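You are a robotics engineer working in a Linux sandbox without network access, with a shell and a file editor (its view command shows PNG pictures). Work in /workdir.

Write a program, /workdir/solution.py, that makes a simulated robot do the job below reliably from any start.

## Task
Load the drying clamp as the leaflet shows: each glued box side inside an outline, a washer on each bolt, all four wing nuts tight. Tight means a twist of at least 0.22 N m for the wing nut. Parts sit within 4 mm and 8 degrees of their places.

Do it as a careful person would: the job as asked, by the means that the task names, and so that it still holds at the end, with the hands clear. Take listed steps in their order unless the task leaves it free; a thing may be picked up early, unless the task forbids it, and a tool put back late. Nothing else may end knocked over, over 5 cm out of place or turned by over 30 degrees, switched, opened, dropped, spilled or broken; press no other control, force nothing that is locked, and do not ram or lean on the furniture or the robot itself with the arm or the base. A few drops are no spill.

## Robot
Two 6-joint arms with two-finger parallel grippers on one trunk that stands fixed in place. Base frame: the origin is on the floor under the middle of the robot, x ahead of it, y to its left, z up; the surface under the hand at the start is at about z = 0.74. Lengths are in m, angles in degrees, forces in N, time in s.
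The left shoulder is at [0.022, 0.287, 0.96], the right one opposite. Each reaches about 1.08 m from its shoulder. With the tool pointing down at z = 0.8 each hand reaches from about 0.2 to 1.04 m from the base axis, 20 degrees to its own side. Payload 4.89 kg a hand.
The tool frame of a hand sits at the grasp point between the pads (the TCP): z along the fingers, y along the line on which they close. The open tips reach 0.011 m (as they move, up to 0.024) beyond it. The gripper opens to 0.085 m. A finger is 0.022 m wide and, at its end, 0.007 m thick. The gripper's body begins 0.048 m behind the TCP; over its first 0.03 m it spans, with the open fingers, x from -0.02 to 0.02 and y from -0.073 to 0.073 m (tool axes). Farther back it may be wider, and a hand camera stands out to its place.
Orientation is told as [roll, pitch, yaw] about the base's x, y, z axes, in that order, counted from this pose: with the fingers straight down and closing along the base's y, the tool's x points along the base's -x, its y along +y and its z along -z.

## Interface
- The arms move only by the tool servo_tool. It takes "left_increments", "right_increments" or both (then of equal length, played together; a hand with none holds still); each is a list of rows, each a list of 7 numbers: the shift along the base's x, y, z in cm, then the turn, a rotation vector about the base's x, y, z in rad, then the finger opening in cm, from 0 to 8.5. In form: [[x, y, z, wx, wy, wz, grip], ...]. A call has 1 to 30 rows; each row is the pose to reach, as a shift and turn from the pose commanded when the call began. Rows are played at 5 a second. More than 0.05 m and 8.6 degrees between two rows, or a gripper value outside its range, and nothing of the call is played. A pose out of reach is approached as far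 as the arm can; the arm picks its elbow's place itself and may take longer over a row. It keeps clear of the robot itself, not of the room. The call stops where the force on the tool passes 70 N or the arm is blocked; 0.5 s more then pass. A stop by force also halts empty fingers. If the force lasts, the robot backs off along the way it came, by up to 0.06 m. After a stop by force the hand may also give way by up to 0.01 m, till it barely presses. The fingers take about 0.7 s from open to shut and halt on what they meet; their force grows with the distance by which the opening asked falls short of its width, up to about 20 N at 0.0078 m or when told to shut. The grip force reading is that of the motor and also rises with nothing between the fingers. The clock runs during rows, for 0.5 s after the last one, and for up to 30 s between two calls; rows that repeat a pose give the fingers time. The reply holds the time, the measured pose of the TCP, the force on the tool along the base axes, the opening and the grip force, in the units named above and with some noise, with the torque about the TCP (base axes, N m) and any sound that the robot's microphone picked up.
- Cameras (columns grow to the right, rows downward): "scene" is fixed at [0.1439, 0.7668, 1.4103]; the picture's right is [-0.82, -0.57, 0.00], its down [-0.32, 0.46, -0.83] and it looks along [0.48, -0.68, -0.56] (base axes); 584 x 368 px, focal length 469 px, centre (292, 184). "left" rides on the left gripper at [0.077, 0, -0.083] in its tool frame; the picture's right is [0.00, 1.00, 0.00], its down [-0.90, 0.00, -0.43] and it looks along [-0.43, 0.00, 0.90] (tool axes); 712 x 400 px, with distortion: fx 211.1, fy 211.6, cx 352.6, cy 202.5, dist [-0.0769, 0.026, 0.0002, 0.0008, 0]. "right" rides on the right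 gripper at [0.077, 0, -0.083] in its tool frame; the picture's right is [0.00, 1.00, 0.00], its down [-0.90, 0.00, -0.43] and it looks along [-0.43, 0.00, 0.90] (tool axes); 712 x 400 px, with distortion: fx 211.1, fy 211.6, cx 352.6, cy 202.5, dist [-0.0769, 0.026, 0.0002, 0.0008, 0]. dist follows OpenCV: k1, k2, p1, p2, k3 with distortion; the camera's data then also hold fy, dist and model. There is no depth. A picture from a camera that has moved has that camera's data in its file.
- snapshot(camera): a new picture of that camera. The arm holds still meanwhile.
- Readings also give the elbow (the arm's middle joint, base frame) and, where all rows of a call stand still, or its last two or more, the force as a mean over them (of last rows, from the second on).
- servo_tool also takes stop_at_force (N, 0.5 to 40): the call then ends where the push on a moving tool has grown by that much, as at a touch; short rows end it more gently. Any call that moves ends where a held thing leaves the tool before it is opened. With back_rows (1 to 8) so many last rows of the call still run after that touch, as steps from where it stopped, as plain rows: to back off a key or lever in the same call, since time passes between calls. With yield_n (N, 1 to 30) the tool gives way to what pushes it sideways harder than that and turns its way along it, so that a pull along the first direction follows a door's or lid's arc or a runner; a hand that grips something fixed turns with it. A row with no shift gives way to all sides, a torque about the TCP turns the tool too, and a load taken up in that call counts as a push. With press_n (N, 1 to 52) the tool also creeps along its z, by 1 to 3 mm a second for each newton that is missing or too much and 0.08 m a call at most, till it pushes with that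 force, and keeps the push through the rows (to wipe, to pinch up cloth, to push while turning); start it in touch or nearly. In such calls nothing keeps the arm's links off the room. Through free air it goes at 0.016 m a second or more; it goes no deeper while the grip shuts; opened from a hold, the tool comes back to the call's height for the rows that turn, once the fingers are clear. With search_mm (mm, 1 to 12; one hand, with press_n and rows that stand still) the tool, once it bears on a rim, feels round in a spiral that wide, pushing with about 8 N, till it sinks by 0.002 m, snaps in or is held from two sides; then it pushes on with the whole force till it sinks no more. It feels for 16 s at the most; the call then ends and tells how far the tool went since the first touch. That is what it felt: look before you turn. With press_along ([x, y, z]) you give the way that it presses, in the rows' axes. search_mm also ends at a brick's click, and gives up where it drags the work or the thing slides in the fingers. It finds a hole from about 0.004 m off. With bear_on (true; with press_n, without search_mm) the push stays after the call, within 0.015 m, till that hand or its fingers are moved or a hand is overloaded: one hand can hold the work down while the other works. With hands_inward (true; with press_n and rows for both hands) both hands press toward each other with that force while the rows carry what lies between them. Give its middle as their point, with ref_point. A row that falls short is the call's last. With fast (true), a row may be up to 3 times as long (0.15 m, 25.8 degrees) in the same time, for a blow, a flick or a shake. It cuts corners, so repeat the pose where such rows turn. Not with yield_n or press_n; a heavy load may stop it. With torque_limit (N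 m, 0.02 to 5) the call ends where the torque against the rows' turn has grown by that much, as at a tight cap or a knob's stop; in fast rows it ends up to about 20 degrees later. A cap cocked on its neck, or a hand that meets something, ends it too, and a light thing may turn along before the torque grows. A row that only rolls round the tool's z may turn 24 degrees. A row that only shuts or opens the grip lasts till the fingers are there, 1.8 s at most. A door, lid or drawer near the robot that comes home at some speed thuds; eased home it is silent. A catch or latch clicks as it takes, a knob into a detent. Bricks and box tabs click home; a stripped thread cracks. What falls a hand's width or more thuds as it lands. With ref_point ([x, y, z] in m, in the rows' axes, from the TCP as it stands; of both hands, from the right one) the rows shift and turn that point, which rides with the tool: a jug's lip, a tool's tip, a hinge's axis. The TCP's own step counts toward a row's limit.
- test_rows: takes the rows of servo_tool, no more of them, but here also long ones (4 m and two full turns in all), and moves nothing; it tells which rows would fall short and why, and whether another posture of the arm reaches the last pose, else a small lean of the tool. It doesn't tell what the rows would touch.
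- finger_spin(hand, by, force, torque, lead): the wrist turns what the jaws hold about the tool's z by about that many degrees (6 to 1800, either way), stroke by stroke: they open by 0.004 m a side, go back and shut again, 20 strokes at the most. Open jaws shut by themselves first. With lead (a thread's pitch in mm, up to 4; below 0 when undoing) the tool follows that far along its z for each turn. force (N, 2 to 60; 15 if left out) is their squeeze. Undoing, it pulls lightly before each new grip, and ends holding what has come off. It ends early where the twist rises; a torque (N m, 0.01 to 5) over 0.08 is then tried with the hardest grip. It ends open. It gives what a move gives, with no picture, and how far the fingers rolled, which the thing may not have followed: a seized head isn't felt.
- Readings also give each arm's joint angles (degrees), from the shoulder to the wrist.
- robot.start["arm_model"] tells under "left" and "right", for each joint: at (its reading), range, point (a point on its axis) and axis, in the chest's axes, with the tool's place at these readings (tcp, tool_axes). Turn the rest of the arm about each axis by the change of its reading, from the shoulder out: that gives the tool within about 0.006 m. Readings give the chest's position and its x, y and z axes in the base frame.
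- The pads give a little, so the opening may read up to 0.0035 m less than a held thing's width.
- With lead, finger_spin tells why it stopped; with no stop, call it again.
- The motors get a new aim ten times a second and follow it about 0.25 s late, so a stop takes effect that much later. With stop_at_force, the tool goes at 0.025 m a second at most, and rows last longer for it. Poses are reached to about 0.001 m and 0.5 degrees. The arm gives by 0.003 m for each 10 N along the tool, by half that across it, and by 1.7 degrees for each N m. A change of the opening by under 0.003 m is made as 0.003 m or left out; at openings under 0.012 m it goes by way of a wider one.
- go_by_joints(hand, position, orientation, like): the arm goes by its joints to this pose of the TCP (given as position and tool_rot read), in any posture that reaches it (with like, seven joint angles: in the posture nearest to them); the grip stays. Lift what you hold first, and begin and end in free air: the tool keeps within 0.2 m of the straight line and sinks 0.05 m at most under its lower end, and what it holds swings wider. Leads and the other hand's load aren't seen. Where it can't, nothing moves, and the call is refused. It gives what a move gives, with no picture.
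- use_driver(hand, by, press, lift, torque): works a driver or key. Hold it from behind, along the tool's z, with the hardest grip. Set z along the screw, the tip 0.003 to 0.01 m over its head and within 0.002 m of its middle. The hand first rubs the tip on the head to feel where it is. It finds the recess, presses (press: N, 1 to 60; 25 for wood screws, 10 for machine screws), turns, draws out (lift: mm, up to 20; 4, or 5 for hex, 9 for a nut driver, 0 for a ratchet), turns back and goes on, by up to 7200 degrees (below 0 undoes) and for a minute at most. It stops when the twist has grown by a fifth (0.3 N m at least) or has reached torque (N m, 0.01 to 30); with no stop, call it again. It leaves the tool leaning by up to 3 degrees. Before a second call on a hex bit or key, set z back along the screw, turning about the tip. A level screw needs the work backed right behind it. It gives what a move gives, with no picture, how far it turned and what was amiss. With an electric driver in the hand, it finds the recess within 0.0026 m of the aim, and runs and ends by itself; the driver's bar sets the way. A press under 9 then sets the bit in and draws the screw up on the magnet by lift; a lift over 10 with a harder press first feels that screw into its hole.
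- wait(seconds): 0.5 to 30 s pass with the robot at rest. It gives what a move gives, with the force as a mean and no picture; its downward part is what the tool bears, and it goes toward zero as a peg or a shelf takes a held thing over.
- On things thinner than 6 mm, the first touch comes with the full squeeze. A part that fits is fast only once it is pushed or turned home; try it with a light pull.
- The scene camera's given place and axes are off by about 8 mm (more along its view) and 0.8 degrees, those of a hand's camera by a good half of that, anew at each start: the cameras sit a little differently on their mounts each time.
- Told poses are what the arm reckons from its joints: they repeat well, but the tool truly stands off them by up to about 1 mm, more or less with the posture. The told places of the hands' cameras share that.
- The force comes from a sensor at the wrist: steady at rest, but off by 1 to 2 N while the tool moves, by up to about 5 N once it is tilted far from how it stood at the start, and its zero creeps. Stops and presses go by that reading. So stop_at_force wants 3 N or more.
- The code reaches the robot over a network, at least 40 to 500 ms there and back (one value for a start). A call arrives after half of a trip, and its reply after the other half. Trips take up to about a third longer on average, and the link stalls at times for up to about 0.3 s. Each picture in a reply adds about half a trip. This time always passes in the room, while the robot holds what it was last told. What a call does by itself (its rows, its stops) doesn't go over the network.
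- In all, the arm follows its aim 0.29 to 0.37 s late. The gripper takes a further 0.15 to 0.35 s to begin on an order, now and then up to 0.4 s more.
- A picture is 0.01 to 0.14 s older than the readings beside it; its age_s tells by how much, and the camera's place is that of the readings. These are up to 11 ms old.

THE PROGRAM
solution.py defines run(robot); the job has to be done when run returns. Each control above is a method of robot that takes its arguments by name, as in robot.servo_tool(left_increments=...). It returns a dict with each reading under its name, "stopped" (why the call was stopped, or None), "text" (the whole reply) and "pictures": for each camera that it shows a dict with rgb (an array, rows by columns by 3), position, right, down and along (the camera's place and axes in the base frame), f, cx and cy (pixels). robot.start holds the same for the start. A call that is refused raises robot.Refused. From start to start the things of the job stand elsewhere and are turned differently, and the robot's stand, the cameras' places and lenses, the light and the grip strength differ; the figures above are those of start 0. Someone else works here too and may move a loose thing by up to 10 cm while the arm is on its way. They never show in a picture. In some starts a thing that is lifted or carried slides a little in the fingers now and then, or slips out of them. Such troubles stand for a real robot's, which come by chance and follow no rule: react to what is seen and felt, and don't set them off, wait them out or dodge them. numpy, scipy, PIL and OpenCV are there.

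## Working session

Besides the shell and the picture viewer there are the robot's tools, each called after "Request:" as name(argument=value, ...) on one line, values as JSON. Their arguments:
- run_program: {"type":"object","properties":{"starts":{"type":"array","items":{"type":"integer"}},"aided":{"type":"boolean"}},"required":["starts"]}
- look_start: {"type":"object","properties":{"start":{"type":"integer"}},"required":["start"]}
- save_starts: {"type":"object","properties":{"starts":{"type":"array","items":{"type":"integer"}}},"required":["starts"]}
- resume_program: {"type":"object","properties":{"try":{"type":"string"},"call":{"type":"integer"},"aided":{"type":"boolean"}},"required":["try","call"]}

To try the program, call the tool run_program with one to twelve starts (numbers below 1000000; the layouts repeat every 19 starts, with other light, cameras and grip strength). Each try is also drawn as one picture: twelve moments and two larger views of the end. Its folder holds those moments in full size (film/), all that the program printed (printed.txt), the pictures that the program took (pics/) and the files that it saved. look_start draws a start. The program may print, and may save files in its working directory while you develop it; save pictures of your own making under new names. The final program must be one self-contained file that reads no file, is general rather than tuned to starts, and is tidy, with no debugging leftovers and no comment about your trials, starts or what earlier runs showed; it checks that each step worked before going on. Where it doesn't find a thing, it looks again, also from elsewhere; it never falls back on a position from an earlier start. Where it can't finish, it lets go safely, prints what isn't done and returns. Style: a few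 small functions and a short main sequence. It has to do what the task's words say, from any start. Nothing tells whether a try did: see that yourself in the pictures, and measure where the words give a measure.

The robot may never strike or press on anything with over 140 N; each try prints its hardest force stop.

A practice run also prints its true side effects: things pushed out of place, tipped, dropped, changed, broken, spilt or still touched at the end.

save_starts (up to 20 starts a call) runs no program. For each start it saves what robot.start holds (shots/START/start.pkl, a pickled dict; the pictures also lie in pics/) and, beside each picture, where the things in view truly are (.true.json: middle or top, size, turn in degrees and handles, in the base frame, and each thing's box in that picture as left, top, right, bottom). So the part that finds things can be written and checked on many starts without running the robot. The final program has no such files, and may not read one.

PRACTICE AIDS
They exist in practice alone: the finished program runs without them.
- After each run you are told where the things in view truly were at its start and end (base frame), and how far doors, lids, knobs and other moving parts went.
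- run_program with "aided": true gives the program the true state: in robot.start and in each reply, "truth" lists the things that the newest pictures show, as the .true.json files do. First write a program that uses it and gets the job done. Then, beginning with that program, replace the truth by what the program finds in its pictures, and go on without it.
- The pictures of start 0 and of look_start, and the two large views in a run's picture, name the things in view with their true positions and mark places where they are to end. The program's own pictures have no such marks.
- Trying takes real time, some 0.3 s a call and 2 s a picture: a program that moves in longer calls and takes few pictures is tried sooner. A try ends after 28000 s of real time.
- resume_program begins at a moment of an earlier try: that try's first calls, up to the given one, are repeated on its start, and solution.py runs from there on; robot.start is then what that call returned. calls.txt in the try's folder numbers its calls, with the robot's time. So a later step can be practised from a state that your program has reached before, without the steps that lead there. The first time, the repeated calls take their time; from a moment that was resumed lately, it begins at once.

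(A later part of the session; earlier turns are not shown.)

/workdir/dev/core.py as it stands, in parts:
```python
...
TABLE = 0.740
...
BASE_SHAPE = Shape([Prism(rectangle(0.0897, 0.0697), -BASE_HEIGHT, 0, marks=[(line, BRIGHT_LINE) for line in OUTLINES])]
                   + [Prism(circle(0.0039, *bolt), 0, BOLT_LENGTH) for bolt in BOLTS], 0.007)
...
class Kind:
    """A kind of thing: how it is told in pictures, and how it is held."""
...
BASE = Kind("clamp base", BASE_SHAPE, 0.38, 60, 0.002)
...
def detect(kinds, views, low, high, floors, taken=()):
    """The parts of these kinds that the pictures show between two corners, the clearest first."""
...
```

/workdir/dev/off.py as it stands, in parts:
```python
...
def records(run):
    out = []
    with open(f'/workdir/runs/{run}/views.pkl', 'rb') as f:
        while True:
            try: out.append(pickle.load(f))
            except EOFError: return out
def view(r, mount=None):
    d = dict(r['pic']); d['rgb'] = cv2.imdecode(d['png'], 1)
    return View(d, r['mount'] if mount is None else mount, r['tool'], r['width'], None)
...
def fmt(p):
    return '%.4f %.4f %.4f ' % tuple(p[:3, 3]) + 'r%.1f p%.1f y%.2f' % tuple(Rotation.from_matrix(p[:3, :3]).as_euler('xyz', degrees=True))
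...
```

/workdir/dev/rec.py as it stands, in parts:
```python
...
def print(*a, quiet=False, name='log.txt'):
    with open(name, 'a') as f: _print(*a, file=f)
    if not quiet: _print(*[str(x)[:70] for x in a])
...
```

Request:
run_program(starts=[37,38,39,40,41,42,43,44,45,46,47,48])

```text
start 37: the program ran to its end; ended at 2173 s after 1034 calls; force stops 0; side effects: none; picture: runs/019_start37/film.png
truly, at the start (base frame, m): drying clamp base middle [0.837, -0.02, 0.788], turned -90.0 degrees; glued box side middle [0.851, -0.19, 0.752], turned -90.0 degrees; glued box side middle [0.769, -0.167, 0.752], turned 173.0 degrees; white caul middle [0.981, 0.408, 0.754], turned -51.0 degrees; glued box side middle [0.851, -0.278, 0.752], turned -90.0 degrees; glued box side middle [0.756, -0.278, 0.752], turned -90.0 degrees; white caul middle [0.766, 0.4, 0.754], turned -56.0 degrees; glued box side middle [0.882, -0.397, 0.752], turned 137.0 degrees; glued box side middle [0.704, -0.404, 0.751], turned -130.0 degrees; white caul middle [0.971, -0.22, 0.754], turned -90.0 degrees; beech batten middle [0.954, 0.215, 0.755], turned -92.0 degrees; beech batten middle [0.952, 0.159, 0.755], turned -92.0 degrees; washer middle [0.948, -0.34, 0.755], turned -90.0 degrees; washer middle [0.948, -0.392, 0.755], turned -90.0 degrees; washer middle [1.003, -0.342, 0.755], turned -90.0 degrees; washer middle [1.003, -0.394, 0.755], turned -90.0 degrees
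truly, at the end (base frame, m): drying clamp base middle [0.836, -0.02, 0.788], turned -91.0 degrees; glued box side middle [0.837, 0.028, 0.778], turned -90.0 degrees; white caul middle [0.836, -0.021, 0.81], turned -91.0 degrees; glued box side middle [0.837, 0.028, 0.76], turned -90.0 degrees; white caul middle [0.837, -0.02, 0.774], turned -91.0 degrees; glued box side middle [0.836, 0.027, 0.795], turned 90.0 degrees; white caul middle [0.837, -0.02, 0.792], turned -90.0 degrees; beech batten middle [0.837, 0.028, 0.816], turned -90.0 degrees; beech batten middle [0.836, -0.069, 0.816], turned -91.0 degrees; washer middle [0.887, -0.07, 0.826], turned -93.0 degrees; washer middle [0.786, 0.028, 0.826], turned -109.0 degrees; washer middle [0.888, 0.026, 0.826], turned -91.0 degrees; washer middle [0.785, -0.068, 0.826], turned -92.0 degrees; wing nut middle [0.785, 0.028, 0.838], turned -11.0 degrees; wing nut middle [0.784, -0.068, 0.837], turned -47.0 degrees; wing nut middle [0.887, 0.027, 0.838], turned 53.0 degrees
Mishap: the washer doesn't go over the bolts.
The clamp is loaded and its four wing nuts are tight.

start 38: the program ran to its end; ended at 2109 s after 951 calls; force stops 0; side effects: none; picture: runs/019_start38/film.png
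truly, at the start (base frame, m): drying clamp base middle [0.678, 0.011, 0.788], turned -180.0 degrees; glued box side middle [0.655, -0.161, 0.752], turned -10.0 degrees; glued box side middle [0.575, -0.361, 0.752], turned -157.0 degrees; white caul middle [0.797, 0.398, 0.754], turned 33.0 degrees; glued box side middle [0.651, -0.278, 0.752], turned -90.0 degrees; glued box side middle [0.556, -0.278, 0.752], turned -90.0 degrees; white caul middle [0.603, 0.34, 0.754], turned -90.0 degrees; glued box side middle [0.666, -0.385, 0.752], turned 88.0 degrees; glued box side middle [0.499, -0.437, 0.749], turned 2.0 degrees; white caul middle [0.771, -0.22, 0.754], turned -90.0 degrees; beech batten middle [0.763, 0.22, 0.755], turned -90.0 degrees; beech batten middle [0.763, 0.164, 0.755], turned -90.0 degrees; washer middle [0.748, -0.34, 0.755], turned -90.0 degrees; washer middle [0.748, -0.392, 0.755], turned -90.0 degrees; washer middle [0.803, -0.34, 0.755], turned -90.0 degrees; washer middle [0.803, -0.392, 0.755], turned -90.0 degrees
truly, at the end (base frame, m): drying clamp base middle [0.677, 0.011, 0.788], turned -180.0 degrees; white caul middle [0.676, 0.01, 0.81], turned 0.0 degrees; glued box side middle [0.629, 0.011, 0.796], turned 0.0 degrees; white caul middle [0.677, 0.011, 0.792], turned -180.0 degrees; glued box side middle [0.629, 0.011, 0.76], turned -180.0 degrees; glued box side middle [0.629, 0.011, 0.778], turned -180.0 degrees; white caul middle [0.677, 0.011, 0.774], turned 0.0 degrees; beech batten middle [0.725, 0.011, 0.816], turned -180.0 degrees; beech batten middle [0.628, 0.011, 0.817], turned 180.0 degrees; washer middle [0.725, -0.039, 0.826], turned 0.0 degrees; washer middle [0.629, -0.039, 0.826], turned -1.0 degrees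; washer middle [0.724, 0.063, 0.826], turned -1.0 degrees; washer middle [0.628, 0.062, 0.826], turned 1.0 degrees; wing nut middle [0.629, -0.04, 0.838], turned -171.0 degrees; wing nut middle [0.725, 0.062, 0.838], turned 124.0 degrees; wing nut middle [0.725, -0.04, 0.838], turned -51.0 degrees
Mishap: a wing nut is not where it was.
The clamp is loaded and its four wing nuts are tight.

start 39: the program ran to its end; ended at 259 s after 100 calls; force stops 0; side effects: none; picture: runs/019_start39/film.png
truly, at the start (base frame, m): drying clamp base middle [0.705, 0.013, 0.788], turned 115.0 degrees; glued box side middle [0.651, -0.143, 0.752], turned -76.0 degrees; glued box side middle [0.556, -0.19, 0.752], turned -90.0 degrees; white caul middle [0.79, 0.316, 0.754], turned -176.0 degrees; glued box side middle [0.651, -0.278, 0.752], turned -90.0 degrees; glued box side middle [0.514, -0.439, 0.75], turned -67.0 degrees; white caul middle [0.535, 0.401, 0.754], turned -94.0 degrees; glued box side middle [0.651, -0.366, 0.752], turned -90.0 degrees; glued box side middle [0.556, -0.366, 0.752], turned -90.0 degrees; white caul middle [0.771, -0.22, 0.754], turned -90.0 degrees; beech batten middle [0.735, 0.217, 0.755], turned 93.0 degrees; beech batten middle [0.763, 0.164, 0.755], turned -90.0 degrees; washer middle [0.748, -0.34, 0.755], turned -90.0 degrees; washer middle [0.748, -0.392, 0.755], turned -90.0 degrees; washer middle [0.803, -0.34, 0.755], turned -90.0 degrees; washer middle [0.803, -0.392, 0.755], turned -90.0 degrees
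truly, at the end (base frame, m): drying clamp base middle [0.705, 0.013, 0.788], turned 115.0 degrees; glued box side middle [0.651, -0.143, 0.752], turned -76.0 degrees; glued box side middle [0.556, -0.19, 0.752], turned -90.0 degrees; white caul middle [0.79, 0.316, 0.754], turned -176.0 degrees; glued box side middle [0.651, -0.278, 0.752], turned -90.0 degrees; glued box side middle [0.514, -0.439, 0.75], turned -67.0 degrees; white caul middle [0.535, 0.401, 0.754], turned -94.0 degrees; glued box side middle [0.651, -0.366, 0.752], turned -90.0 degrees; glued box side middle [0.556, -0.366, 0.752], turned -90.0 degrees; white caul middle [0.771, -0.22, 0.754], turned -90.0 degrees; beech batten middle [0.735, 0.217, 0.755], turned 93.0 degrees; beech batten middle [0.763, 0.164, 0.755], turned -90.0 degrees; washer middle [0.748, -0.34, 0.755], turned -90.0 degrees; washer middle [0.748, -0.392, 0.755], turned -90.0 degrees; washer middle [0.803, -0.34, 0.755], turned -90.0 degrees; washer middle [0.803, -0.392, 0.755], turned -90.0 degrees
Mishap: the clamp's base was not seen from enough sides.
Mishap: the clamp's base was not seen from enough sides.
Mishap: the clamp's base was not seen from enough sides.
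Mishap: the clamp's base was not seen from enough sides.
Mishap: the clamp's base was not seen from enough sides.
Mishap: the clamp's base was not seen from enough sides.
Mishap: the clamp's base was not seen from enough sides.
Mishap: the clamp's base was not seen from enough sides.
Not done, as the clamp's base was not seen from enough sides: 0 of 15

start 40: the program ran to its end; ended at 803 s after 346 calls; force stops 0; side effects: none; picture: runs/019_start40/film.png
truly, at the start (base frame, m): drying clamp base middle [0.766, 0.01, 0.788], turned -87.0 degrees; glued box side middle [0.709, -0.151, 0.752], turned -175.0 degrees; glued box side middle [0.606, -0.19, 0.752], turned -90.0 degrees; white caul middle [0.829, 0.409, 0.754], turned -87.0 degrees; glued box side middle [0.701, -0.278, 0.752], turned -90.0 degrees; glued box side middle [0.606, -0.278, 0.752], turned -90.0 degrees; white caul middle [0.645, 0.373, 0.754], turned 94.0 degrees; glued box side middle [0.684, -0.403, 0.752], turned 26.0 degrees; glued box side middle [0.578, -0.426, 0.751], turned -42.0 degrees; white caul middle [0.821, -0.22, 0.754], turned -90.0 degrees; beech batten middle [0.813, 0.22, 0.755], turned -90.0 degrees; beech batten middle [0.813, 0.164, 0.755], turned -90.0 degrees; washer middle [0.798, -0.34, 0.755], turned -90.0 degrees; washer middle [0.798, -0.392, 0.755], turned -90.0 degrees; washer middle [0.853, -0.34, 0.755], turned -90.0 degrees; washer middle [0.853, -0.392, 0.755], turned -90.0 degrees
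truly, at the end (base frame, m): drying clamp base middle [0.766, 0.01, 0.788], turned -87.0 degrees; glued box side middle [0.709, -0.151, 0.752], turned -175.0 degrees; glued box side middle [0.606, -0.19, 0.752], turned -90.0 degrees; white caul middle [0.829, 0.409, 0.754], turned -87.0 degrees; glued box side middle [0.701, -0.278, 0.752], turned -90.0 degrees; glued box side middle [0.764, 0.059, 0.76], turned -87.0 degrees; white caul middle [0.76, 0.033, 0.845], turned 92.0 degrees; glued box side middle [0.768, -0.038, 0.76], turned 93.0 degrees; glued box side middle [0.578, -0.426, 0.751], turned -42.0 degrees; white caul middle [0.821, -0.22, 0.754], turned -90.0 degrees; beech batten middle [0.813, 0.22, 0.755], turned -90.0 degrees; beech batten middle [0.813, 0.164, 0.755], turned -90.0 degrees; washer middle [0.798, -0.34, 0.755], turned -90.0 degrees; washer middle [0.798, -0.392, 0.755], turned -90.0 degrees; washer middle [0.853, -0.34, 0.755], turned -90.0 degrees; washer middle [0.853, -0.392, 0.755], turned -90.0 degrees
Mishap: the left arm was stopped: stopped in row 11 (left hand): the h
Mishap: the clamp was not seen clearly.
Mishap: the clamp was not seen clearly.
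Mishap: the clamp was not seen clearly.
Mishap: the clamp was not seen clearly.
Mishap: the clamp was not seen clearly.
Mishap: the clamp was not seen clearly.
Mishap: the clamp was not seen clearly.
Not done, as the clamp was not seen clearly: 2 of 15 parts are loaded,

start 41: the program ran to its end; ended at 257 s after 100 calls; force stops 0; side effects: none; picture: runs/019_start41/film.png
truly, at the start (base frame, m): drying clamp base middle [0.8, -0.092, 0.788], turned -171.0 degrees; glued box side middle [0.753, -0.271, 0.752], turned -50.0 degrees; glued box side middle [0.658, -0.271, 0.752], turned 76.0 degrees; white caul middle [0.901, 0.25, 0.754], turned -157.0 degrees; glued box side middle [0.751, -0.378, 0.752], turned -90.0 degrees; glued box side middle [0.625, -0.548, 0.749], turned 126.0 degrees; white caul middle [0.679, 0.294, 0.754], turned -45.0 degrees; glued box side middle [0.784, -0.449, 0.752], turned 76.0 degrees; glued box side middle [0.656, -0.438, 0.752], turned -15.0 degrees; white caul middle [0.871, -0.32, 0.754], turned -90.0 degrees; beech batten middle [0.863, 0.12, 0.755], turned -90.0 degrees; beech batten middle [0.863, 0.064, 0.755], turned -90.0 degrees; washer middle [0.848, -0.44, 0.755], turned -90.0 degrees; washer middle [0.848, -0.492, 0.755], turned -90.0 degrees; washer middle [0.903, -0.44, 0.755], turned -90.0 degrees; washer middle [0.903, -0.492, 0.755], turned -90.0 degrees
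truly, at the end (base frame, m): drying clamp base middle [0.8, -0.092, 0.788], turned -171.0 degrees; glued box side middle [0.753, -0.271, 0.752], turned -50.0 degrees; glued box side middle [0.658, -0.271, 0.752], turned 76.0 degrees; white caul middle [0.901, 0.25, 0.754], turned -157.0 degrees; glued box side middle [0.751, -0.378, 0.752], turned -90.0 degrees; glued box side middle [0.625, -0.548, 0.749], turned 126.0 degrees; white caul middle [0.679, 0.294, 0.754], turned -45.0 degrees; glued box side middle [0.784, -0.449, 0.752], turned 76.0 degrees; glued box side middle [0.656, -0.438, 0.752], turned -15.0 degrees; white caul middle [0.871, -0.32, 0.754], turned -90.0 degrees; beech batten middle [0.863, 0.12, 0.755], turned -90.0 degrees; beech batten middle [0.863, 0.064, 0.755], turned -90.0 degrees; washer middle [0.848, -0.44, 0.755], turned -90.0 degrees; washer middle [0.848, -0.492, 0.755], turned -90.0 degrees; washer middle [0.903, -0.44, 0.755], turned -90.0 degrees; washer middle [0.903, -0.492, 0.755], turned -90.0 degrees
Mishap: the clamp's base was not seen from enough sides.
Mishap: the clamp's base was not seen from enough sides.
Mishap: the clamp's base was not seen from enough sides.
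Mishap: the clamp's base was not seen from enough sides.
Mishap: the clamp's base was not seen from enough sides.
Mishap: the clamp's base was not seen from enough sides.
Mishap: the clamp's base was not seen from enough sides.
Mishap: the clamp's base was not seen from enough sides.
Not done, as the clamp's base was not seen from enough sides: 0 of 15

start 42: the program ran to its end; ended at 2429 s after 1147 calls; force stops 0; side effects: none; picture: runs/019_start42/film.png
truly, at the start (base frame, m): drying clamp base middle [0.694, -0.003, 0.788], turned -92.0 degrees; glued box side middle [0.651, -0.19, 0.752], turned -90.0 degrees; glued box side middle [0.549, -0.154, 0.752], turned -4.0 degrees; white caul middle [0.782, 0.423, 0.754], turned -59.0 degrees; glued box side middle [0.651, -0.278, 0.752], turned -90.0 degrees; glued box side middle [0.556, -0.278, 0.752], turned -90.0 degrees; white caul middle [0.552, 0.396, 0.754], turned -120.0 degrees; glued box side middle [0.651, -0.393, 0.752], turned 22.0 degrees; glued box side middle [0.556, -0.366, 0.752], turned -90.0 degrees; white caul middle [0.771, -0.22, 0.754], turned -90.0 degrees; beech batten middle [0.763, 0.22, 0.755], turned -90.0 degrees; beech batten middle [0.763, 0.164, 0.755], turned -90.0 degrees; washer middle [0.748, -0.34, 0.755], turned -90.0 degrees; washer middle [0.748, -0.392, 0.755], turned -90.0 degrees; washer middle [0.803, -0.34, 0.755], turned -90.0 degrees; washer middle [0.803, -0.392, 0.755], turned -90.0 degrees
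truly, at the end (base frame, m): drying clamp base middle [0.694, -0.002, 0.788], turned -93.0 degrees; glued box side middle [0.692, -0.05, 0.795], turned -93.0 degrees; white caul middle [0.695, -0.003, 0.792], turned -92.0 degrees; glued box side middle [0.692, -0.051, 0.76], turned -92.0 degrees; white caul middle [0.694, -0.003, 0.81], turned -92.0 degrees; glued box side middle [0.692, -0.051, 0.777], turned -92.0 degrees; white caul middle [0.694, -0.001, 0.774], turned -93.0 degrees; beech batten middle [0.696, 0.045, 0.816], turned -92.0 degrees; beech batten middle [0.691, -0.05, 0.816], turned -92.0 degrees; washer middle [0.743, -0.053, 0.826], turned -95.0 degrees; washer middle [0.641, -0.048, 0.826], turned -92.0 degrees; washer middle [0.747, 0.042, 0.826], turned -93.0 degrees; washer middle [0.645, 0.047, 0.826], turned -94.0 degrees; wing nut middle [0.64, -0.048, 0.837], turned -72.0 degrees; wing nut middle [0.742, -0.053, 0.837], turned 64.0 degrees; wing nut middle [0.645, 0.048, 0.838], turned -22.0 degrees
Mishap: a box side is not where it was.
Mishap: the fingers met something beside a wing nut.
Mishap: the fingers met something beside a wing nut.
Mishap: the fingers met something beside a wing nut.
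Mishap: the fingers met something beside a wing nut.
Mishap: the fingers missed a wing nut.
The clamp is loaded and its four wing nuts are tight.

start 43: the program ran to its end; ended at 1658 s after 798 calls; force stops 0; side effects: none; picture: runs/019_start43/film.png
truly, at the start (base frame, m): drying clamp base middle [0.722, -0.009, 0.788], turned -88.0 degrees; glued box side middle [0.65, -0.163, 0.752], turned -12.0 degrees; glued box side middle [0.549, -0.161, 0.752], turned -177.0 degrees; white caul middle [0.804, 0.4, 0.754], turned -5.0 degrees; glued box side middle [0.645, -0.333, 0.752], turned -94.0 degrees; glued box side middle [0.448, -0.43, 0.746], turned -102.0 degrees; white caul middle [0.566, 0.344, 0.754], turned -14.0 degrees; glued box side middle [0.658, -0.417, 0.752], turned -119.0 degrees; glued box side middle [0.556, -0.431, 0.75], turned 166.0 degrees; white caul middle [0.771, -0.22, 0.754], turned -90.0 degrees; beech batten middle [0.763, 0.22, 0.755], turned -90.0 degrees; beech batten middle [0.763, 0.164, 0.755], turned -90.0 degrees; washer middle [0.748, -0.34, 0.755], turned -90.0 degrees; washer middle [0.748, -0.392, 0.755], turned -90.0 degrees; washer middle [0.803, -0.34, 0.755], turned -90.0 degrees; washer middle [0.803, -0.392, 0.755], turned -90.0 degrees
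truly, at the end (base frame, m): drying clamp base middle [0.722, -0.009, 0.788], turned -88.0 degrees; glued box side middle [0.722, 0.039, 0.778], turned 92.0 degrees; white caul middle [0.722, -0.009, 0.81], turned -89.0 degrees; glued box side middle [0.722, 0.04, 0.76], turned -88.0 degrees; white caul middle [0.722, -0.009, 0.774], turned -88.0 degrees; glued box side middle [0.721, 0.04, 0.796], turned 92.0 degrees; white caul middle [0.723, -0.008, 0.792], turned -88.0 degrees; beech batten middle [0.721, 0.039, 0.817], turned -88.0 degrees; beech batten middle [0.723, -0.056, 0.817], turned -88.0 degrees; washer middle [0.772, 0.04, 0.827], turned -89.0 degrees; washer middle [0.749, -0.393, 0.757], turned -90.0 degrees; washer middle [0.774, -0.055, 0.827], turned -88.0 degrees; wing nut middle [0.532, 0.219, 0.754], turned -86.0 degrees; wing nut middle [0.639, 0.124, 0.747], turned 157.0 degrees; wing nut middle [0.585, 0.205, 0.754], turned -102.0 degrees; wing nut middle [0.56, 0.164, 0.756], turned 0.0 degrees
Mishap: the right arm was stopped: stopped in row 5 (right hand): the 
Mishap: the left arm was stopped: stopped in row 6 (left hand): the he
Mishap: the left arm was stopped: stopped in row 5 (left hand): the he
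Mishap: the washer doesn't lie at its place.
Mishap: the washer doesn't go over the bolts.
Mishap: no washer was found that can be picked up.
Mishap: no washer was found that can be picked up.
Mishap: no washer was found that can be picked up.
Mishap: no washer was found that can be picked up.
Mishap: no washer was found that can be picked up.
Mishap: no washer was found that can be picked up.
Not done, as no washer was found that can be picked up: 13 of 15 parts

start 44: the program ran to its end; ended at 263 s after 100 calls; force stops 0; side effects: none; picture: runs/019_start44/film.png
truly, at the start (base frame, m): drying clamp base middle [0.713, -0.117, 0.788], turned -17.0 degrees; glued box side middle [0.689, -0.287, 0.752], turned -92.0 degrees; glued box side middle [0.595, -0.284, 0.752], turned -92.0 degrees; white caul middle [0.843, 0.288, 0.754], turned -81.0 degrees; glued box side middle [0.687, -0.375, 0.752], turned -92.0 degrees; glued box side middle [0.592, -0.372, 0.752], turned -92.0 degrees; white caul middle [0.59, 0.279, 0.754], turned 58.0 degrees; glued box side middle [0.709, -0.494, 0.752], turned 0.0 degrees; glued box side middle [0.623, -0.538, 0.75], turned 112.0 degrees; white caul middle [0.809, -0.32, 0.754], turned -92.0 degrees; beech batten middle [0.798, 0.011, 0.749], turned -88.0 degrees; beech batten middle [0.813, 0.064, 0.755], turned -90.0 degrees; washer middle [0.782, -0.44, 0.755], turned -92.0 degrees; washer middle [0.78, -0.492, 0.755], turned -92.0 degrees; washer middle [0.837, -0.442, 0.755], turned -92.0 degrees; washer middle [0.835, -0.494, 0.755], turned -92.0 degrees
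truly, at the end (base frame, m): drying clamp base middle [0.713, -0.117, 0.788], turned -17.0 degrees; glued box side middle [0.689, -0.287, 0.752], turned -92.0 degrees; glued box side middle [0.595, -0.284, 0.752], turned -92.0 degrees; white caul middle [0.843, 0.288, 0.754], turned -81.0 degrees; glued box side middle [0.687, -0.375, 0.752], turned -92.0 degrees; glued box side middle [0.592, -0.372, 0.752], turned -92.0 degrees; white caul middle [0.59, 0.279, 0.754], turned 58.0 degrees; glued box side middle [0.709, -0.494, 0.752], turned 0.0 degrees; glued box side middle [0.623, -0.538, 0.75], turned 112.0 degrees; white caul middle [0.809, -0.32, 0.754], turned -92.0 degrees; beech batten middle [0.798, 0.011, 0.749], turned -88.0 degrees; beech batten middle [0.813, 0.064, 0.755], turned -90.0 degrees; washer middle [0.782, -0.44, 0.755], turned -92.0 degrees; washer middle [0.78, -0.492, 0.755], turned -92.0 degrees; washer middle [0.837, -0.442, 0.755], turned -92.0 degrees; washer middle [0.835, -0.494, 0.755], turned -92.0 degrees
Mishap: the clamp's base was not seen from enough sides.
Mishap: the clamp's base was not seen from enough sides.
Mishap: the clamp's base was not seen from enough sides.
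Mishap: the clamp's base was not seen from enough sides.
Mishap: the clamp's base was not seen from enough sides.
Mishap: the clamp's base was not seen from enough sides.
Mishap: the clamp's base was not seen from enough sides.
Mishap: the clamp's base was not seen from enough sides.
Not done, as the clamp's base was not seen from enough sides: 0 of 15

start 45: the program ran to its end; ended at 240 s after 100 calls; force stops 0; side effects: none; picture: runs/019_start45/film.png
truly, at the start (base frame, m): drying clamp base middle [0.615, -0.058, 0.788], turned 179.0 degrees; glued box side middle [0.618, -0.193, 0.752], turned 5.0 degrees; glued box side middle [0.492, -0.213, 0.752], turned -84.0 degrees; white caul middle [0.767, 0.352, 0.754], turned 128.0 degrees; glued box side middle [0.576, -0.337, 0.752], turned -7.0 degrees; glued box side middle [0.492, -0.349, 0.752], turned -64.0 degrees; white caul middle [0.532, 0.333, 0.754], turned -44.0 degrees; glued box side middle [0.615, -0.477, 0.751], turned -141.0 degrees; glued box side middle [0.497, -0.486, 0.75], turned -103.0 degrees; white caul middle [0.721, -0.27, 0.754], turned -90.0 degrees; beech batten middle [0.713, 0.17, 0.755], turned -90.0 degrees; beech batten middle [0.695, 0.084, 0.753], turned -90.0 degrees; washer middle [0.698, -0.39, 0.755], turned -90.0 degrees; washer middle [0.698, -0.442, 0.755], turned -90.0 degrees; washer middle [0.753, -0.39, 0.755], turned -90.0 degrees; washer middle [0.753, -0.442, 0.755], turned -90.0 degrees
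truly, at the end (base frame, m): drying clamp base middle [0.615, -0.058, 0.788], turned 179.0 degrees; glued box side middle [0.618, -0.193, 0.752], turned 5.0 degrees; glued box side middle [0.492, -0.213, 0.752], turned -84.0 degrees; white caul middle [0.767, 0.352, 0.754], turned 128.0 degrees; glued box side middle [0.576, -0.337, 0.752], turned -7.0 degrees; glued box side middle [0.492, -0.349, 0.752], turned -64.0 degrees; white caul middle [0.532, 0.333, 0.754], turned -44.0 degrees; glued box side middle [0.615, -0.477, 0.751], turned -141.0 degrees; glued box side middle [0.497, -0.486, 0.75], turned -103.0 degrees; white caul middle [0.721, -0.27, 0.754], turned -90.0 degrees; beech batten middle [0.713, 0.17, 0.755], turned -90.0 degrees; beech batten middle [0.695, 0.084, 0.753], turned -90.0 degrees; washer middle [0.698, -0.39, 0.755], turned -90.0 degrees; washer middle [0.698, -0.442, 0.755], turned -90.0 degrees; washer middle [0.753, -0.39, 0.755], turned -90.0 degrees; washer middle [0.753, -0.442, 0.755], turned -90.0 degrees
Mishap: the clamp's base was not seen from enough sides.
Mishap: the clamp's base was not seen from enough sides.
Mishap: the clamp's base was not seen from enough sides.
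Mishap: the clamp's base was not seen from enough sides.
Mishap: the clamp's base was not seen from enough sides.
Mishap: the clamp's base was not seen from enough sides.
Mishap: the clamp's base was not seen from enough sides.
Mishap: the clamp's base was not seen from enough sides.
Not done, as the clamp's base was not seen from enough sides: 0 of 15

start 46: the program ran to its end; ended at 2948 s after 1137 calls; force stops 0; side effects: none; picture: runs/019_start46/film.png
truly, at the start (base frame, m): drying clamp base middle [0.829, 0.003, 0.788], turned -89.0 degrees; glued box side middle [0.746, -0.151, 0.752], turned -136.0 degrees; glued box side middle [0.656, -0.19, 0.752], turned -90.0 degrees; white caul middle [0.896, 0.401, 0.754], turned 133.0 degrees; glued box side middle [0.751, -0.278, 0.752], turned -90.0 degrees; glued box side middle [0.649, -0.269, 0.752], turned -107.0 degrees; white caul middle [0.681, 0.376, 0.754], turned -12.0 degrees; glued box side middle [0.773, -0.364, 0.752], turned -176.0 degrees; glued box side middle [0.601, -0.391, 0.75], turned -66.0 degrees; white caul middle [0.871, -0.22, 0.754], turned -90.0 degrees; beech batten middle [0.861, 0.221, 0.755], turned -90.0 degrees; beech batten middle [0.83, 0.127, 0.749], turned -91.0 degrees; washer middle [0.848, -0.34, 0.755], turned -90.0 degrees; washer middle [0.848, -0.392, 0.755], turned -90.0 degrees; washer middle [0.903, -0.34, 0.755], turned -90.0 degrees; washer middle [0.903, -0.392, 0.755], turned -90.0 degrees
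truly, at the end (base frame, m): drying clamp base middle [0.827, 0.004, 0.788], turned -89.0 degrees; white caul middle [0.828, 0.004, 0.774], turned 91.0 degrees; white caul middle [0.828, 0.003, 0.792], turned -89.0 degrees; white caul middle [0.828, 0.003, 0.81], turned -89.0 degrees; beech batten middle [0.826, 0.051, 0.816], turned -89.0 degrees; beech batten middle [0.827, -0.045, 0.816], turned -89.0 degrees; washer middle [0.946, -0.015, 0.75], turned -90.0 degrees; washer middle [0.777, -0.045, 0.826], turned -90.0 degrees; washer middle [0.877, 0.052, 0.826], turned 91.0 degrees; washer middle [0.775, 0.051, 0.826], turned -74.0 degrees; wing nut middle [0.777, -0.045, 0.837], turned -20.0 degrees; wing nut middle [0.877, 0.053, 0.838], turned 2.0 degrees; wing nut middle [0.879, -0.043, 0.837], turned -34.0 degrees; wing nut middle [0.775, 0.051, 0.837], turned -94.0 degrees; small yellow t-shirt middle [0.619, 0.737, 0.772], its own corners (two of the hem, then the upper outer ends) [[0.528, 0.707, 0.746], [0.614, 0.699, 0.742], [0.693, 0.666, 0.743], [0.587, 0.832, 0.741]], the middle of its top edge [0.708, 0.783, 0.747], 23% lying open
Mishap: the right arm was stopped: stopped in row 7 (right hand): the 
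Mishap: the washer doesn't go down to its place.
Mishap: the washer doesn't go down to its place.
Mishap: the fingers missed a wing nut.
The clamp is loaded and its four wing nuts are tight.

start 47: the program ran to its end; ended at 239 s after 100 calls; force stops 0; side effects: none; picture: runs/019_start47/film.png
truly, at the start (base frame, m): drying clamp base middle [0.725, -0.027, 0.788], turned 5.0 degrees; glued box side middle [0.748, -0.206, 0.752], turned -90.0 degrees; glued box side middle [0.653, -0.207, 0.752], turned -90.0 degrees; white caul middle [0.91, 0.407, 0.754], turned 65.0 degrees; glued box side middle [0.748, -0.294, 0.752], turned -90.0 degrees; glued box side middle [0.653, -0.295, 0.752], turned -90.0 degrees; white caul middle [0.626, 0.371, 0.754], turned 125.0 degrees; glued box side middle [0.775, -0.388, 0.752], turned -72.0 degrees; glued box side middle [0.487, -0.395, 0.746], turned -104.0 degrees; white caul middle [0.868, -0.236, 0.754], turned -90.0 degrees; beech batten middle [0.827, 0.18, 0.755], turned 41.0 degrees; beech batten middle [0.872, -0.001, 0.749], turned -176.0 degrees; washer middle [0.845, -0.356, 0.755], turned -90.0 degrees; washer middle [0.845, -0.408, 0.755], turned -90.0 degrees; washer middle [0.9, -0.356, 0.755], turned -90.0 degrees; washer middle [0.9, -0.408, 0.755], turned -90.0 degrees
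truly, at the end (base frame, m): drying clamp base middle [0.725, -0.027, 0.788], turned 5.0 degrees; glued box side middle [0.748, -0.206, 0.752], turned -90.0 degrees; glued box side middle [0.653, -0.207, 0.752], turned -90.0 degrees; white caul middle [0.91, 0.407, 0.754], turned 65.0 degrees; glued box side middle [0.748, -0.294, 0.752], turned -90.0 degrees; glued box side middle [0.653, -0.295, 0.752], turned -90.0 degrees; white caul middle [0.626, 0.371, 0.754], turned 125.0 degrees; glued box side middle [0.775, -0.388, 0.752], turned -72.0 degrees; glued box side middle [0.487, -0.395, 0.746], turned -104.0 degrees; white caul middle [0.868, -0.236, 0.754], turned -90.0 degrees; beech batten middle [0.827, 0.18, 0.755], turned 41.0 degrees; beech batten middle [0.872, -0.001, 0.749], turned -176.0 degrees; washer middle [0.845, -0.356, 0.755], turned -90.0 degrees; washer middle [0.845, -0.408, 0.755], turned -90.0 degrees; washer middle [0.9, -0.356, 0.755], turned -90.0 degrees; washer middle [0.9, -0.408, 0.755], turned -90.0 degrees
Mishap: the clamp's base was not seen from enough sides.
Mishap: the clamp's base was not seen from enough sides.
Mishap: the clamp's base was not seen from enough sides.
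Mishap: the clamp's base was not seen from enough sides.
Mishap: the clamp's base was not seen from enough sides.
Mishap: the clamp's base was not seen from enough sides.
Mishap: the clamp's base was not seen from enough sides.
Mishap: the clamp's base was not seen from enough sides.
Not done, as the clamp's base was not seen from enough sides: 0 of 15

start 48: the program ran to its end; ended at 1991 s after 947 calls; force stops 0; side effects: none; picture: runs/019_start48/film.png
truly, at the start (base frame, m): drying clamp base middle [0.697, -0.013, 0.788], turned -87.0 degrees; glued box side middle [0.651, -0.163, 0.752], turned -118.0 degrees; glued box side middle [0.556, -0.19, 0.752], turned -90.0 degrees; white caul middle [0.759, 0.359, 0.754], turned -91.0 degrees; glued box side middle [0.651, -0.278, 0.752], turned -90.0 degrees; glued box side middle [0.569, -0.281, 0.752], turned 164.0 degrees; white caul middle [0.571, 0.398, 0.754], turned 77.0 degrees; glued box side middle [0.67, -0.422, 0.752], turned -55.0 degrees; glued box side middle [0.482, -0.393, 0.749], turned -39.0 degrees; white caul middle [0.771, -0.22, 0.754], turned -90.0 degrees; beech batten middle [0.763, 0.22, 0.755], turned -90.0 degrees; beech batten middle [0.763, 0.164, 0.755], turned -90.0 degrees; washer middle [0.748, -0.34, 0.755], turned -90.0 degrees; washer middle [0.748, -0.392, 0.755], turned -90.0 degrees; washer middle [0.803, -0.34, 0.755], turned -90.0 degrees; washer middle [0.803, -0.392, 0.755], turned -90.0 degrees
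truly, at the end (base frame, m): drying clamp base middle [0.697, -0.013, 0.788], turned -88.0 degrees; glued box side middle [0.695, 0.035, 0.778], turned -88.0 degrees; glued box side middle [0.698, -0.061, 0.76], turned -88.0 degrees; white caul middle [0.697, -0.012, 0.792], turned -88.0 degrees; glued box side middle [0.695, 0.035, 0.76], turned -88.0 degrees; glued box side middle [0.695, 0.035, 0.796], turned 93.0 degrees; white caul middle [0.697, -0.014, 0.81], turned 92.0 degrees; glued box side middle [0.698, -0.061, 0.796], turned -87.0 degrees; glued box side middle [0.699, -0.06, 0.778], turned -87.0 degrees; white caul middle [0.697, -0.013, 0.774], turned -88.0 degrees; beech batten middle [0.695, 0.035, 0.817], turned -87.0 degrees; beech batten middle [0.699, -0.061, 0.817], turned -88.0 degrees; washer middle [0.648, -0.062, 0.827], turned -88.0 degrees; washer middle [0.741, 0.037, 0.835], turned -88.0 degrees; washer middle [0.643, 0.033, 0.827], turned -88.0 degrees; wing nut middle [0.648, -0.063, 0.839], turned -120.0 degrees
Mishap: a box side is not where it was.
Mishap: the box side can't be brought to its place as it is held.
Mishap: the fingers met something beside a wing nut.
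Mishap: the fingers met something beside a wing nut.
Mishap: the fingers met something beside a wing nut.
Mishap: the fingers met something beside a wing nut.
Mishap: the fingers met something beside a wing nut.
Mishap: the fingers met something beside a wing nut.
Mishap: the fingers met something beside a wing nut.
Mishap: the fingers met something beside a wing nut.
Not done, as the fingers met something beside a wing nut: 15 of 15 par
```

```bash
cd /workdir/dev
cat t4.py; head -5 ../runs/019_start39/log.txt; python3 t4.py 019_start39 0,1,2,3,4,5 0.7 3
```

```text
from off import *
# usage: t4.py RUN i,j,k [scale] [cols]   (indices as in the notes: #n = record n-1)
run=sys.argv[1]; idx=[int(x)-1 for x in sys.argv[2].split(',')]
recs=records(run)
ims=[draw(view(recs[i]),scale=float(sys.argv[3]) if len(sys.argv)>3 else 1,label=f"#{i+1} {recs[i]['side']} {recs[i]['tag']}") for i in idx]
sheet(ims,int(sys.argv[4]) if len(sys.argv)>4 else 2)
Mishap: the clamp's base was not seen from enough sides.
Mishap: the clamp's base was not seen from enough sides.
Mishap: the clamp's base was not seen from enough sides.
Mishap: the clamp's base was not seen from enough sides.
Mishap: the clamp's base was not seen from enough sides.
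```

View /workdir/v/a.png

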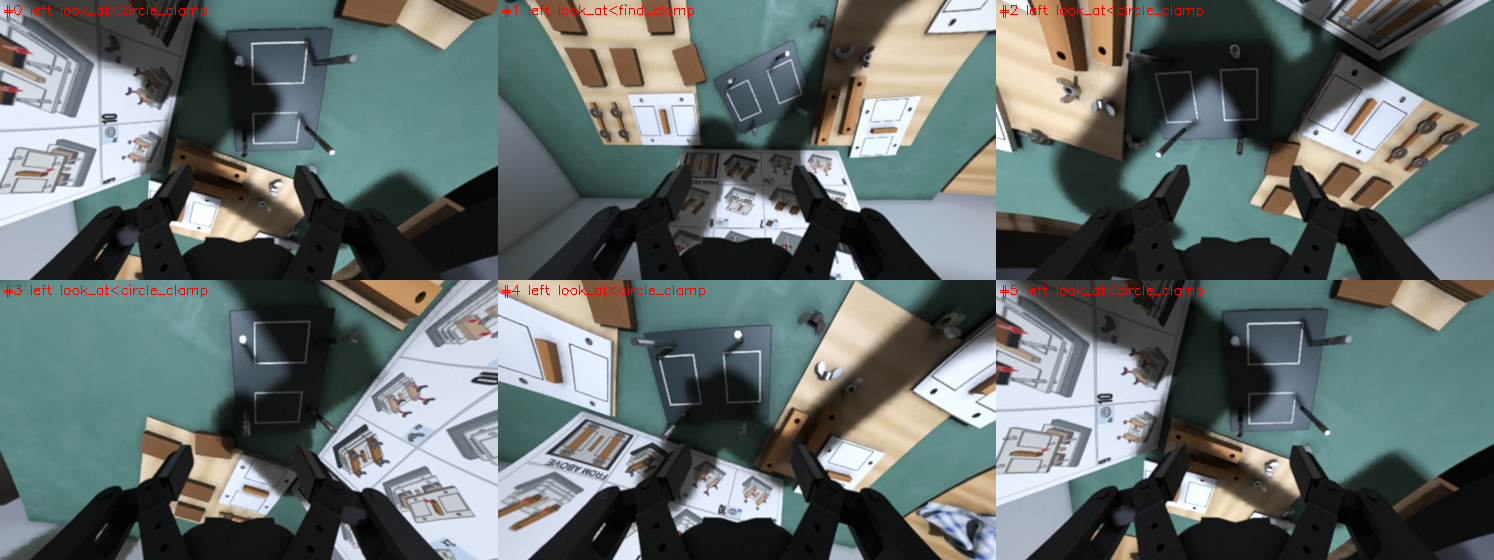

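```bash
cd /workdir/dev; grep -n "def calibrate" -A22 ../dev_bak1/p7_scene.py | head -40; cat > t26.py <<'E'
from off import *
for run in sys.argv[1:]:
    recs = records(run)
    v = view(recs[0]); kind = Kind(BASE.name, BASE_SHAPE, .33, 60, .002)
    f = detect([kind], [v], (.52, -.28), (.92, .22), TABLE + np.array([-0.008, 0, 0.008]))
    rough = f[0].pose; print(run, fmt(rough), f[0].support)
    for R in (.04, .13):
        out = []
        for r in recs[1:5]:
            t = time.time()
            f = detect([BASE], [view(r)], rough[:2, 3] - R, rough[:2, 3] + R, TABLE + np.array([-0.008, 0, 0.008]))
            out.append((fmt(f[0].pose), round(float(f[0].support), 2), round(time.time()-t, 1)) if f else None)
        print(R, *out, sep='\n   ')
E
OMP_NUM_THREADS=1 python3 t26.py 019_start39 019_start44
```

```text
79:def calibrate(job, arm):
80-    """Measures the base and, by it, how the arm's camera sits on its mount."""
81-    rough = find_clamp(job, job.take_turn(arm))
82-    views, guesses = [], []
83-    for view in circle_clamp(arm, rough):
84-        found = detect([BASE], [view], rough[:2, 3] - 0.04, rough[:2, 3] + 0.04, TABLE + np.array([-0.008, 0, 0.008]))
85-        if found:
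86-            views.append(view)
87-            guesses.append(found[0].pose)
88-    if len(views) < 3:
89-        raise Mishap("the clamp's base was not seen from enough sides")
90-    top = touch_base(arm, fit_mount(views, guesses, TABLE + BASE_HEIGHT)[1])
91-    mount, base = fit_mount(views, guesses, top)
92-    for view in views:
93-        view.camera = view.told @ mount
94-    if fit_shape(BASE_SHAPE, base, views, ON_TABLE / 4).support < 0.45:
95-        raise Mishap("the pictures of the clamp's base disagree")
96-    other = job.arms[0].clamp
97-    arm.mount, arm.clamp = mount, base @ turn(z=np.pi * (other is not None and other[:3, 0] @ base[:3, 0] < 0))
98-    note('calibrated', arm.side, six(departure(np.eye(4), mount)), arm.clamp[:3, 3], heading(arm.clamp) / DEG, len(views))
99-
100-
101-def clamp_has_moved(job, arm, view):
019_start39 0.7039 0.0118 0.7498 r-0.3 p-0.1 y114.46 0.6159270154000158
0.04
   None
   None
   None
   None
0.13
   ('0.7036 0.0168 0.7482 r0.1 p0.3 y114.56', 0.53, 1.6)
   ('0.7018 0.0132 0.7491 r0.4 p0.0 y114.44', 0.49, 1.5)
   ('0.7051 0.0118 0.7484 r0.1 p-0.9 y114.66', 0.51, 1.5)
   ('0.7073 0.0150 0.7499 r-0.1 p0.1 y114.60', 0.63, 1.5)
019_start44 0.7022 -0.1149 0.7675 r0.4 p-0.3 y163.07 0.5967303961977414
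0.04
   None
   None
   None
   None
0.13
   ('0.7199 -0.1171 0.7693 r-0.1 p0.6 y162.91', 0.57, 1.5)
   ('0.7117 -0.1088 0.7692 r-1.4 p-0.3 y163.02', 0.49, 1.5)
   ('0.7034 -0.1165 0.7688 r0.4 p-0.6 y162.74', 0.53, 1.6)
   ('0.7111 -0.1248 0.7696 r0.5 p0.5 y162.94', 0.61, 1.6)
```

```bash
cd /workdir/runs; grep -n "picked white\|picked caul" -B4 -A16 019_start40/log.txt | cut -c1-200 | head -40; echo ======; grep -n "plan.*washer" 019_start43/log.txt | head -1; awk '/plan .* washer/{p=1} p' 019_start43/log.txt | cut -c1-190 | head -100
```

```text
41---- saved at call 107 stack 2 0
42-#28 plan left caul [0.645, 0.374, 0.745] [0.1, 0.1, 0.1] 0
43-#29 confirm caul 0.913 0.913 1.0 [0.3, -0.1, -0.3, 0.3, -0.0, -0.0] 0.745
44-#30 confirm caul 0.872 0.829 0.871 [0.0, -0.2, -0.2, 0.4, 0.1, 0.0] 0.745
45:#30 picked caul short 0.092 width 12.1 [0.4, -0.2, 0.7]
46-   [call 122 stopped: stopped in row 11 (left hand): the held thing left the tool; the commanded pose is now the measured one]
47-Mishap: the left arm was stopped: stopped in row 11 (left hand): the held thing left the tool; the commanded pose is now the measured one.
48-#35 found caul [0.828, 0.409, 0.744] 93 0 0.832 False
49-#39 clamp 0.136 0.988 [0.2, -3.0] -0.1
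50-#46 relocated 0.199 [-146.4, -182.1, 0.3, -0.1, 0.0, -2.4]
51-Mishap: the clamp was not seen clearly.
52-#51 found caul [0.828, 0.409, 0.745] 93 0 0.824 False
53-#55 clamp 0.137 0.984 [0.3, -2.8] -0.1
54-#60 relocated 0.273 [-230.1, -42.4, 0.2, -0.1, 0.0, -2.5]
55-Mishap: the clamp was not seen clearly.
56-#65 found caul [0.828, 0.409, 0.745] 93 0 0.837 False
57-#69 clamp 0.137 0.986 [0.0, -2.6] 0.0
58-#74 relocated 0.271 [-230.1, -42.5, 0.2, -0.1, 0.0, -2.6]
59-Mishap: the clamp was not seen clearly.
60-#79 found caul [0.828, 0.409, 0.745] 93 0 0.837 False
61-#83 clamp 0.13 0.984 [0.2, -2.8] -0.1
======
150:#85 plan right washer [0.748, -0.34, 0.753] [0.1, 0.2, 0.1, 0.1] 0
#85 plan right washer [0.748, -0.34, 0.753] [0.1, 0.2, 0.1, 0.1] 0
#86 confirm washer 0.825 0.825 1.0 [-0.0, -0.3, -0.7, 0.1, 0.1, 0.0] 0.752
#87 confirm washer 0.739 0.672 1.0 [-0.0, -0.0, 0.4, -0.3, 0.0, -0.0] 0.753
#87 picked washer short -2.003 width 24.1 [-1.1, 0.4, -0.1]
#88 hold washer [0.62, 0.61, 0.6, 0.64] 0.859 [-0.3, -0.7, 0.1, -1.9, 0.1, 0.0] 24.1
#88 clamp 0.633 0.912 [-0.5, -0.0] -0.2
#88 over [0.0, 0.0] [-1.2, 0.3, -0.1]
#88 put washer 2.756 [-1.1, 0.7, 0.9]
#89 lies washer 0.762 1.0 [-0.4, 0.0, -0.3, -0.0, -0.0, -0.0]
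--- saved at call 443 stack 12 0
#89 plan right washer [0.803, -0.34, 0.753] [0.2, 0.1, 0.1] 0
#90 confirm washer 0.842 0.842 1.0 [0.1, -0.4, -0.5, -0.0, 0.1, -0.0] 0.753
#91 confirm washer 0.74 0.648 1.0 [-0.1, -0.0, 0.2, -0.2, -0.0, -0.0] 0.753
#91 picked washer short -2.244 width 24.1 [-1.2, 0.1, 0.0]
#92 hold washer [0.57, 0.56, 0.53, 0.65] 0.812 [-0.2, -2.2, -2.4, -13.0, -0.2, -0.1] 24.1
#92 clamp 0.664 0.912 [-0.1, -0.3] -0.1
#92 rim [0.0, 0.0] -3.612 [-1.3, -0.2, 0.0] [0.02, -0.19, 0.03]
#92 rim [-0.369, 0.338] -3.512 [-1.0, 0.4, -0.3] [-0.06, -0.13, 0.03]
#92 rim [0.062, -0.704] -3.612 [-1.9, -0.1, 0.3] [0.01, -0.22, 0.01]
#92 rim [0.527, 0.687] -3.211 [-1.3, 0.0, -0.5] [0.02, -0.19, 0.02]
#92 rim [-0.985, -0.174] -3.611 [-1.2, 0.3, -0.6] [-0.03, -0.17, 0.01]
#92 rim [0.943, -0.6] -3.524 [-1.3, -0.1, -0.2] [0.02, -0.18, 0.02]
#92 rim [-0.318, 1.183] -3.611 [-1.3, 0.1, -0.2] [-0.03, -0.16, 0.02]
#92 rim [-0.609, -1.174] -3.501 [-1.4, 0.2, 0.0] [-0.04, -0.17, 0.01]
#92 over [1.328, 0.486] [-0.2, -1.0, -0.7]
#92 put washer 0.47 [-1.0, -0.1, 0.3]
#93 lies washer 0.767 1.0 [-0.0, 0.4, -0.4, -0.0, -0.0, 0.0]
--- saved at call 499 stack 13 0
#93 plan right washer [0.803, -0.392, 0.753] [0.2, 0.1] 0
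#94 confirm washer 0.844 0.844 1.0 [0.2, -0.5, -0.4, 0.0, -0.0, -0.0] 0.753
#95 confirm washer 0.794 0.749 1.0 [-0.0, 0.0, 0.5, -0.2, -0.1, -0.0] 0.753
#95 picked washer short -2.818 width 24.1 [-0.9, 0.1, -0.8]
#96 hold washer [0.59, 0.59, 0.56, 0.62] 0.781 [-0.2, -4.4, -3.6, -6.7, 0.3, -0.0] 22.9
#96 clamp 0.574 0.64 [-0.8, -0.4] -0.1
#96 over [0.0, 0.0] [-1.0, -0.1, -0.4]
#96 put washer 6.296 [-1.2, -0.3, 0.5]
#97 lies washer 0.515 1.0 [-0.1, 4.0, -0.3, -0.0, 0.0, 0.0]
Mishap: the washer doesn't lie at its place.
#102 found washer [0.748, -0.392, 0.753] 90 1 0.711 False
#102 found washer [0.859, -0.2, 0.739] 157 0 0.569 False
#102 found washer [0.861, -0.115, 0.754] 142 1 0.541 False
#102 plan right washer [0.748, -0.392, 0.753] [0.2] 0
#103 confirm washer 0.85 0.85 1.0 [-0.0, -0.1, -0.5, 0.0, 0.1, -0.0] 0.752
#104 confirm washer 0.771 0.714 1.0 [-0.1, 0.1, 1.3, -0.2, -0.0, -0.0] 0.754
#104 picked washer short -2.062 width 24.1 [-1.2, 0.5, -0.3]
#105 hold washer [0.58, 0.6, 0.59, 0.62] 0.859 [-0.4, -2.3, -2.7, -4.4, 0.1, 0.1] 24.1
#105 clamp 0.566 0.653 [-0.6, -0.3] -0.1
#105 rim [0.0, 0.0] -1.108 [-1.6, 0.2, -0.5] [-0.03, -0.22, 0.02]
#105 rim [-0.369, 0.338] -1.208 [-1.0, 0.2, 0.3] [-0.02, -0.15, 0.03]
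#105 rim [0.062, -0.704] -1.108 [-1.4, -0.3, 0.1] [0.03, -0.2, 0.01]
#105 rim [0.527, 0.687] -1.308 [-1.3, 0.0, 0.5] [-0.03, -0.14, 0.01]
#105 rim [-0.985, -0.174] -1.308 [-1.4, 0.5, 0.1] [-0.06, -0.19, 0.02]
#105 rim [0.943, -0.6] -1.108 [-1.3, 0.1, -0.1] [-0.02, -0.17, 0.01]
#105 rim [-0.318, 1.183] -1.208 [-1.5, 0.2, -0.1] [-0.04, -0.2, 0.0]
#105 rim [-0.609, -1.174] -1.208 [-1.0, 0.0, -0.4] [-0.01, -0.12, 0.01]
#105 rim [1.328, 0.486] -1.108 [-1.5, 0.0, 0.2] [-0.01, -0.19, 0.02]
#105 rim [-1.387, 0.572] -1.108 [-1.6, 0.1, 0.4] [-0.02, -0.2, 0.01]
#105 rim [0.671, -1.432] -1.093 [-1.5, 0.4, -0.1] [-0.05, -0.21, 0.01]
#105 rim [0.496, 1.583] -1.193 [-1.0, 0.3, -0.1] [-0.03, -0.13, 0.01]
#105 rim [-1.498, -0.869] -1.208 [-1.2, -0.2, -0.2] [0.04, -0.16, 0.01]
#105 rim [1.761, -0.386] -1.108 [-1.7, -0.3, -0.4] [0.03, -0.24, 0.0]
Mishap: the washer doesn't go over the bolts.
#110 found washer [0.862, -0.182, 0.753] 30 1 0.563 False
#114 clamp 0.651 1.0 [-0.4, 0.1] -0.1
#114 on clamp washer [47.381, -51.048, 73.469] 0.615
#114 on clamp washer [-47.976, -50.722, 73.524] 0.536
Mishap: no washer was found that can be picked up.
#128 clamp 0.654 0.982 [-0.5, 0.3] 0.0
#128 on clamp washer [-47.698, -50.499, 74.553] 0.567
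#128 on clamp washer [47.55, -50.988, 73.781] 0.558
#133 found washer [0.862, -0.181, 0.753] 38 1 0.525 False
Mishap: no washer was found that can be picked up.
#138 found washer [0.862, -0.183, 0.754] 135 0 0.528 False
#142 clamp 0.657 1.0 [-0.1, 0.1] -0.1
#142 on clamp washer [47.381, -50.706, 73.578] 0.603
#142 on clamp washer [-47.969, -50.554, 73.324] 0.561
Mishap: no washer was found that can be picked up.
#156 clamp 0.662 0.982 [-0.5, 0.4] 0.0
#156 on clamp washer [-47.955, -50.562, 73.528] 0.585
#156 on clamp washer [47.507, -50.866, 73.6] 0.575
#161 found washer [0.859, -0.2, 0.738] 150 0 0.553 False
#161 found washer [0.861, -0.115, 0.754] 143 1 0.542 False
Mishap: no washer was found that can be picked up.
#166 found washer [0.859, -0.2, 0.739] 22 0 0.556 False
#170 clamp 0.67 1.0 [-0.6, 0.1] -0.0
#170 on clamp washer [47.585, -51.014, 73.248] 0.647
#170 on clamp washer [-48.033, -50.806, 73.097] 0.542
Mishap: no washer was found that can be picked up.
#184 clamp 0.657 0.98 [-0.5, 0.2] 0.0
#184 on clamp washer [-47.799, -50.553, 73.942] 0.581
#184 on clamp washer [47.5, -50.822, 73.703] 0.562
Mishap: no washer was found that can be picked up.
Not done, as no washer was found that can be picked up: 13 of 15 parts are loaded, 0 of 4 wing nuts are on, and these aren't known to be tight.
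```

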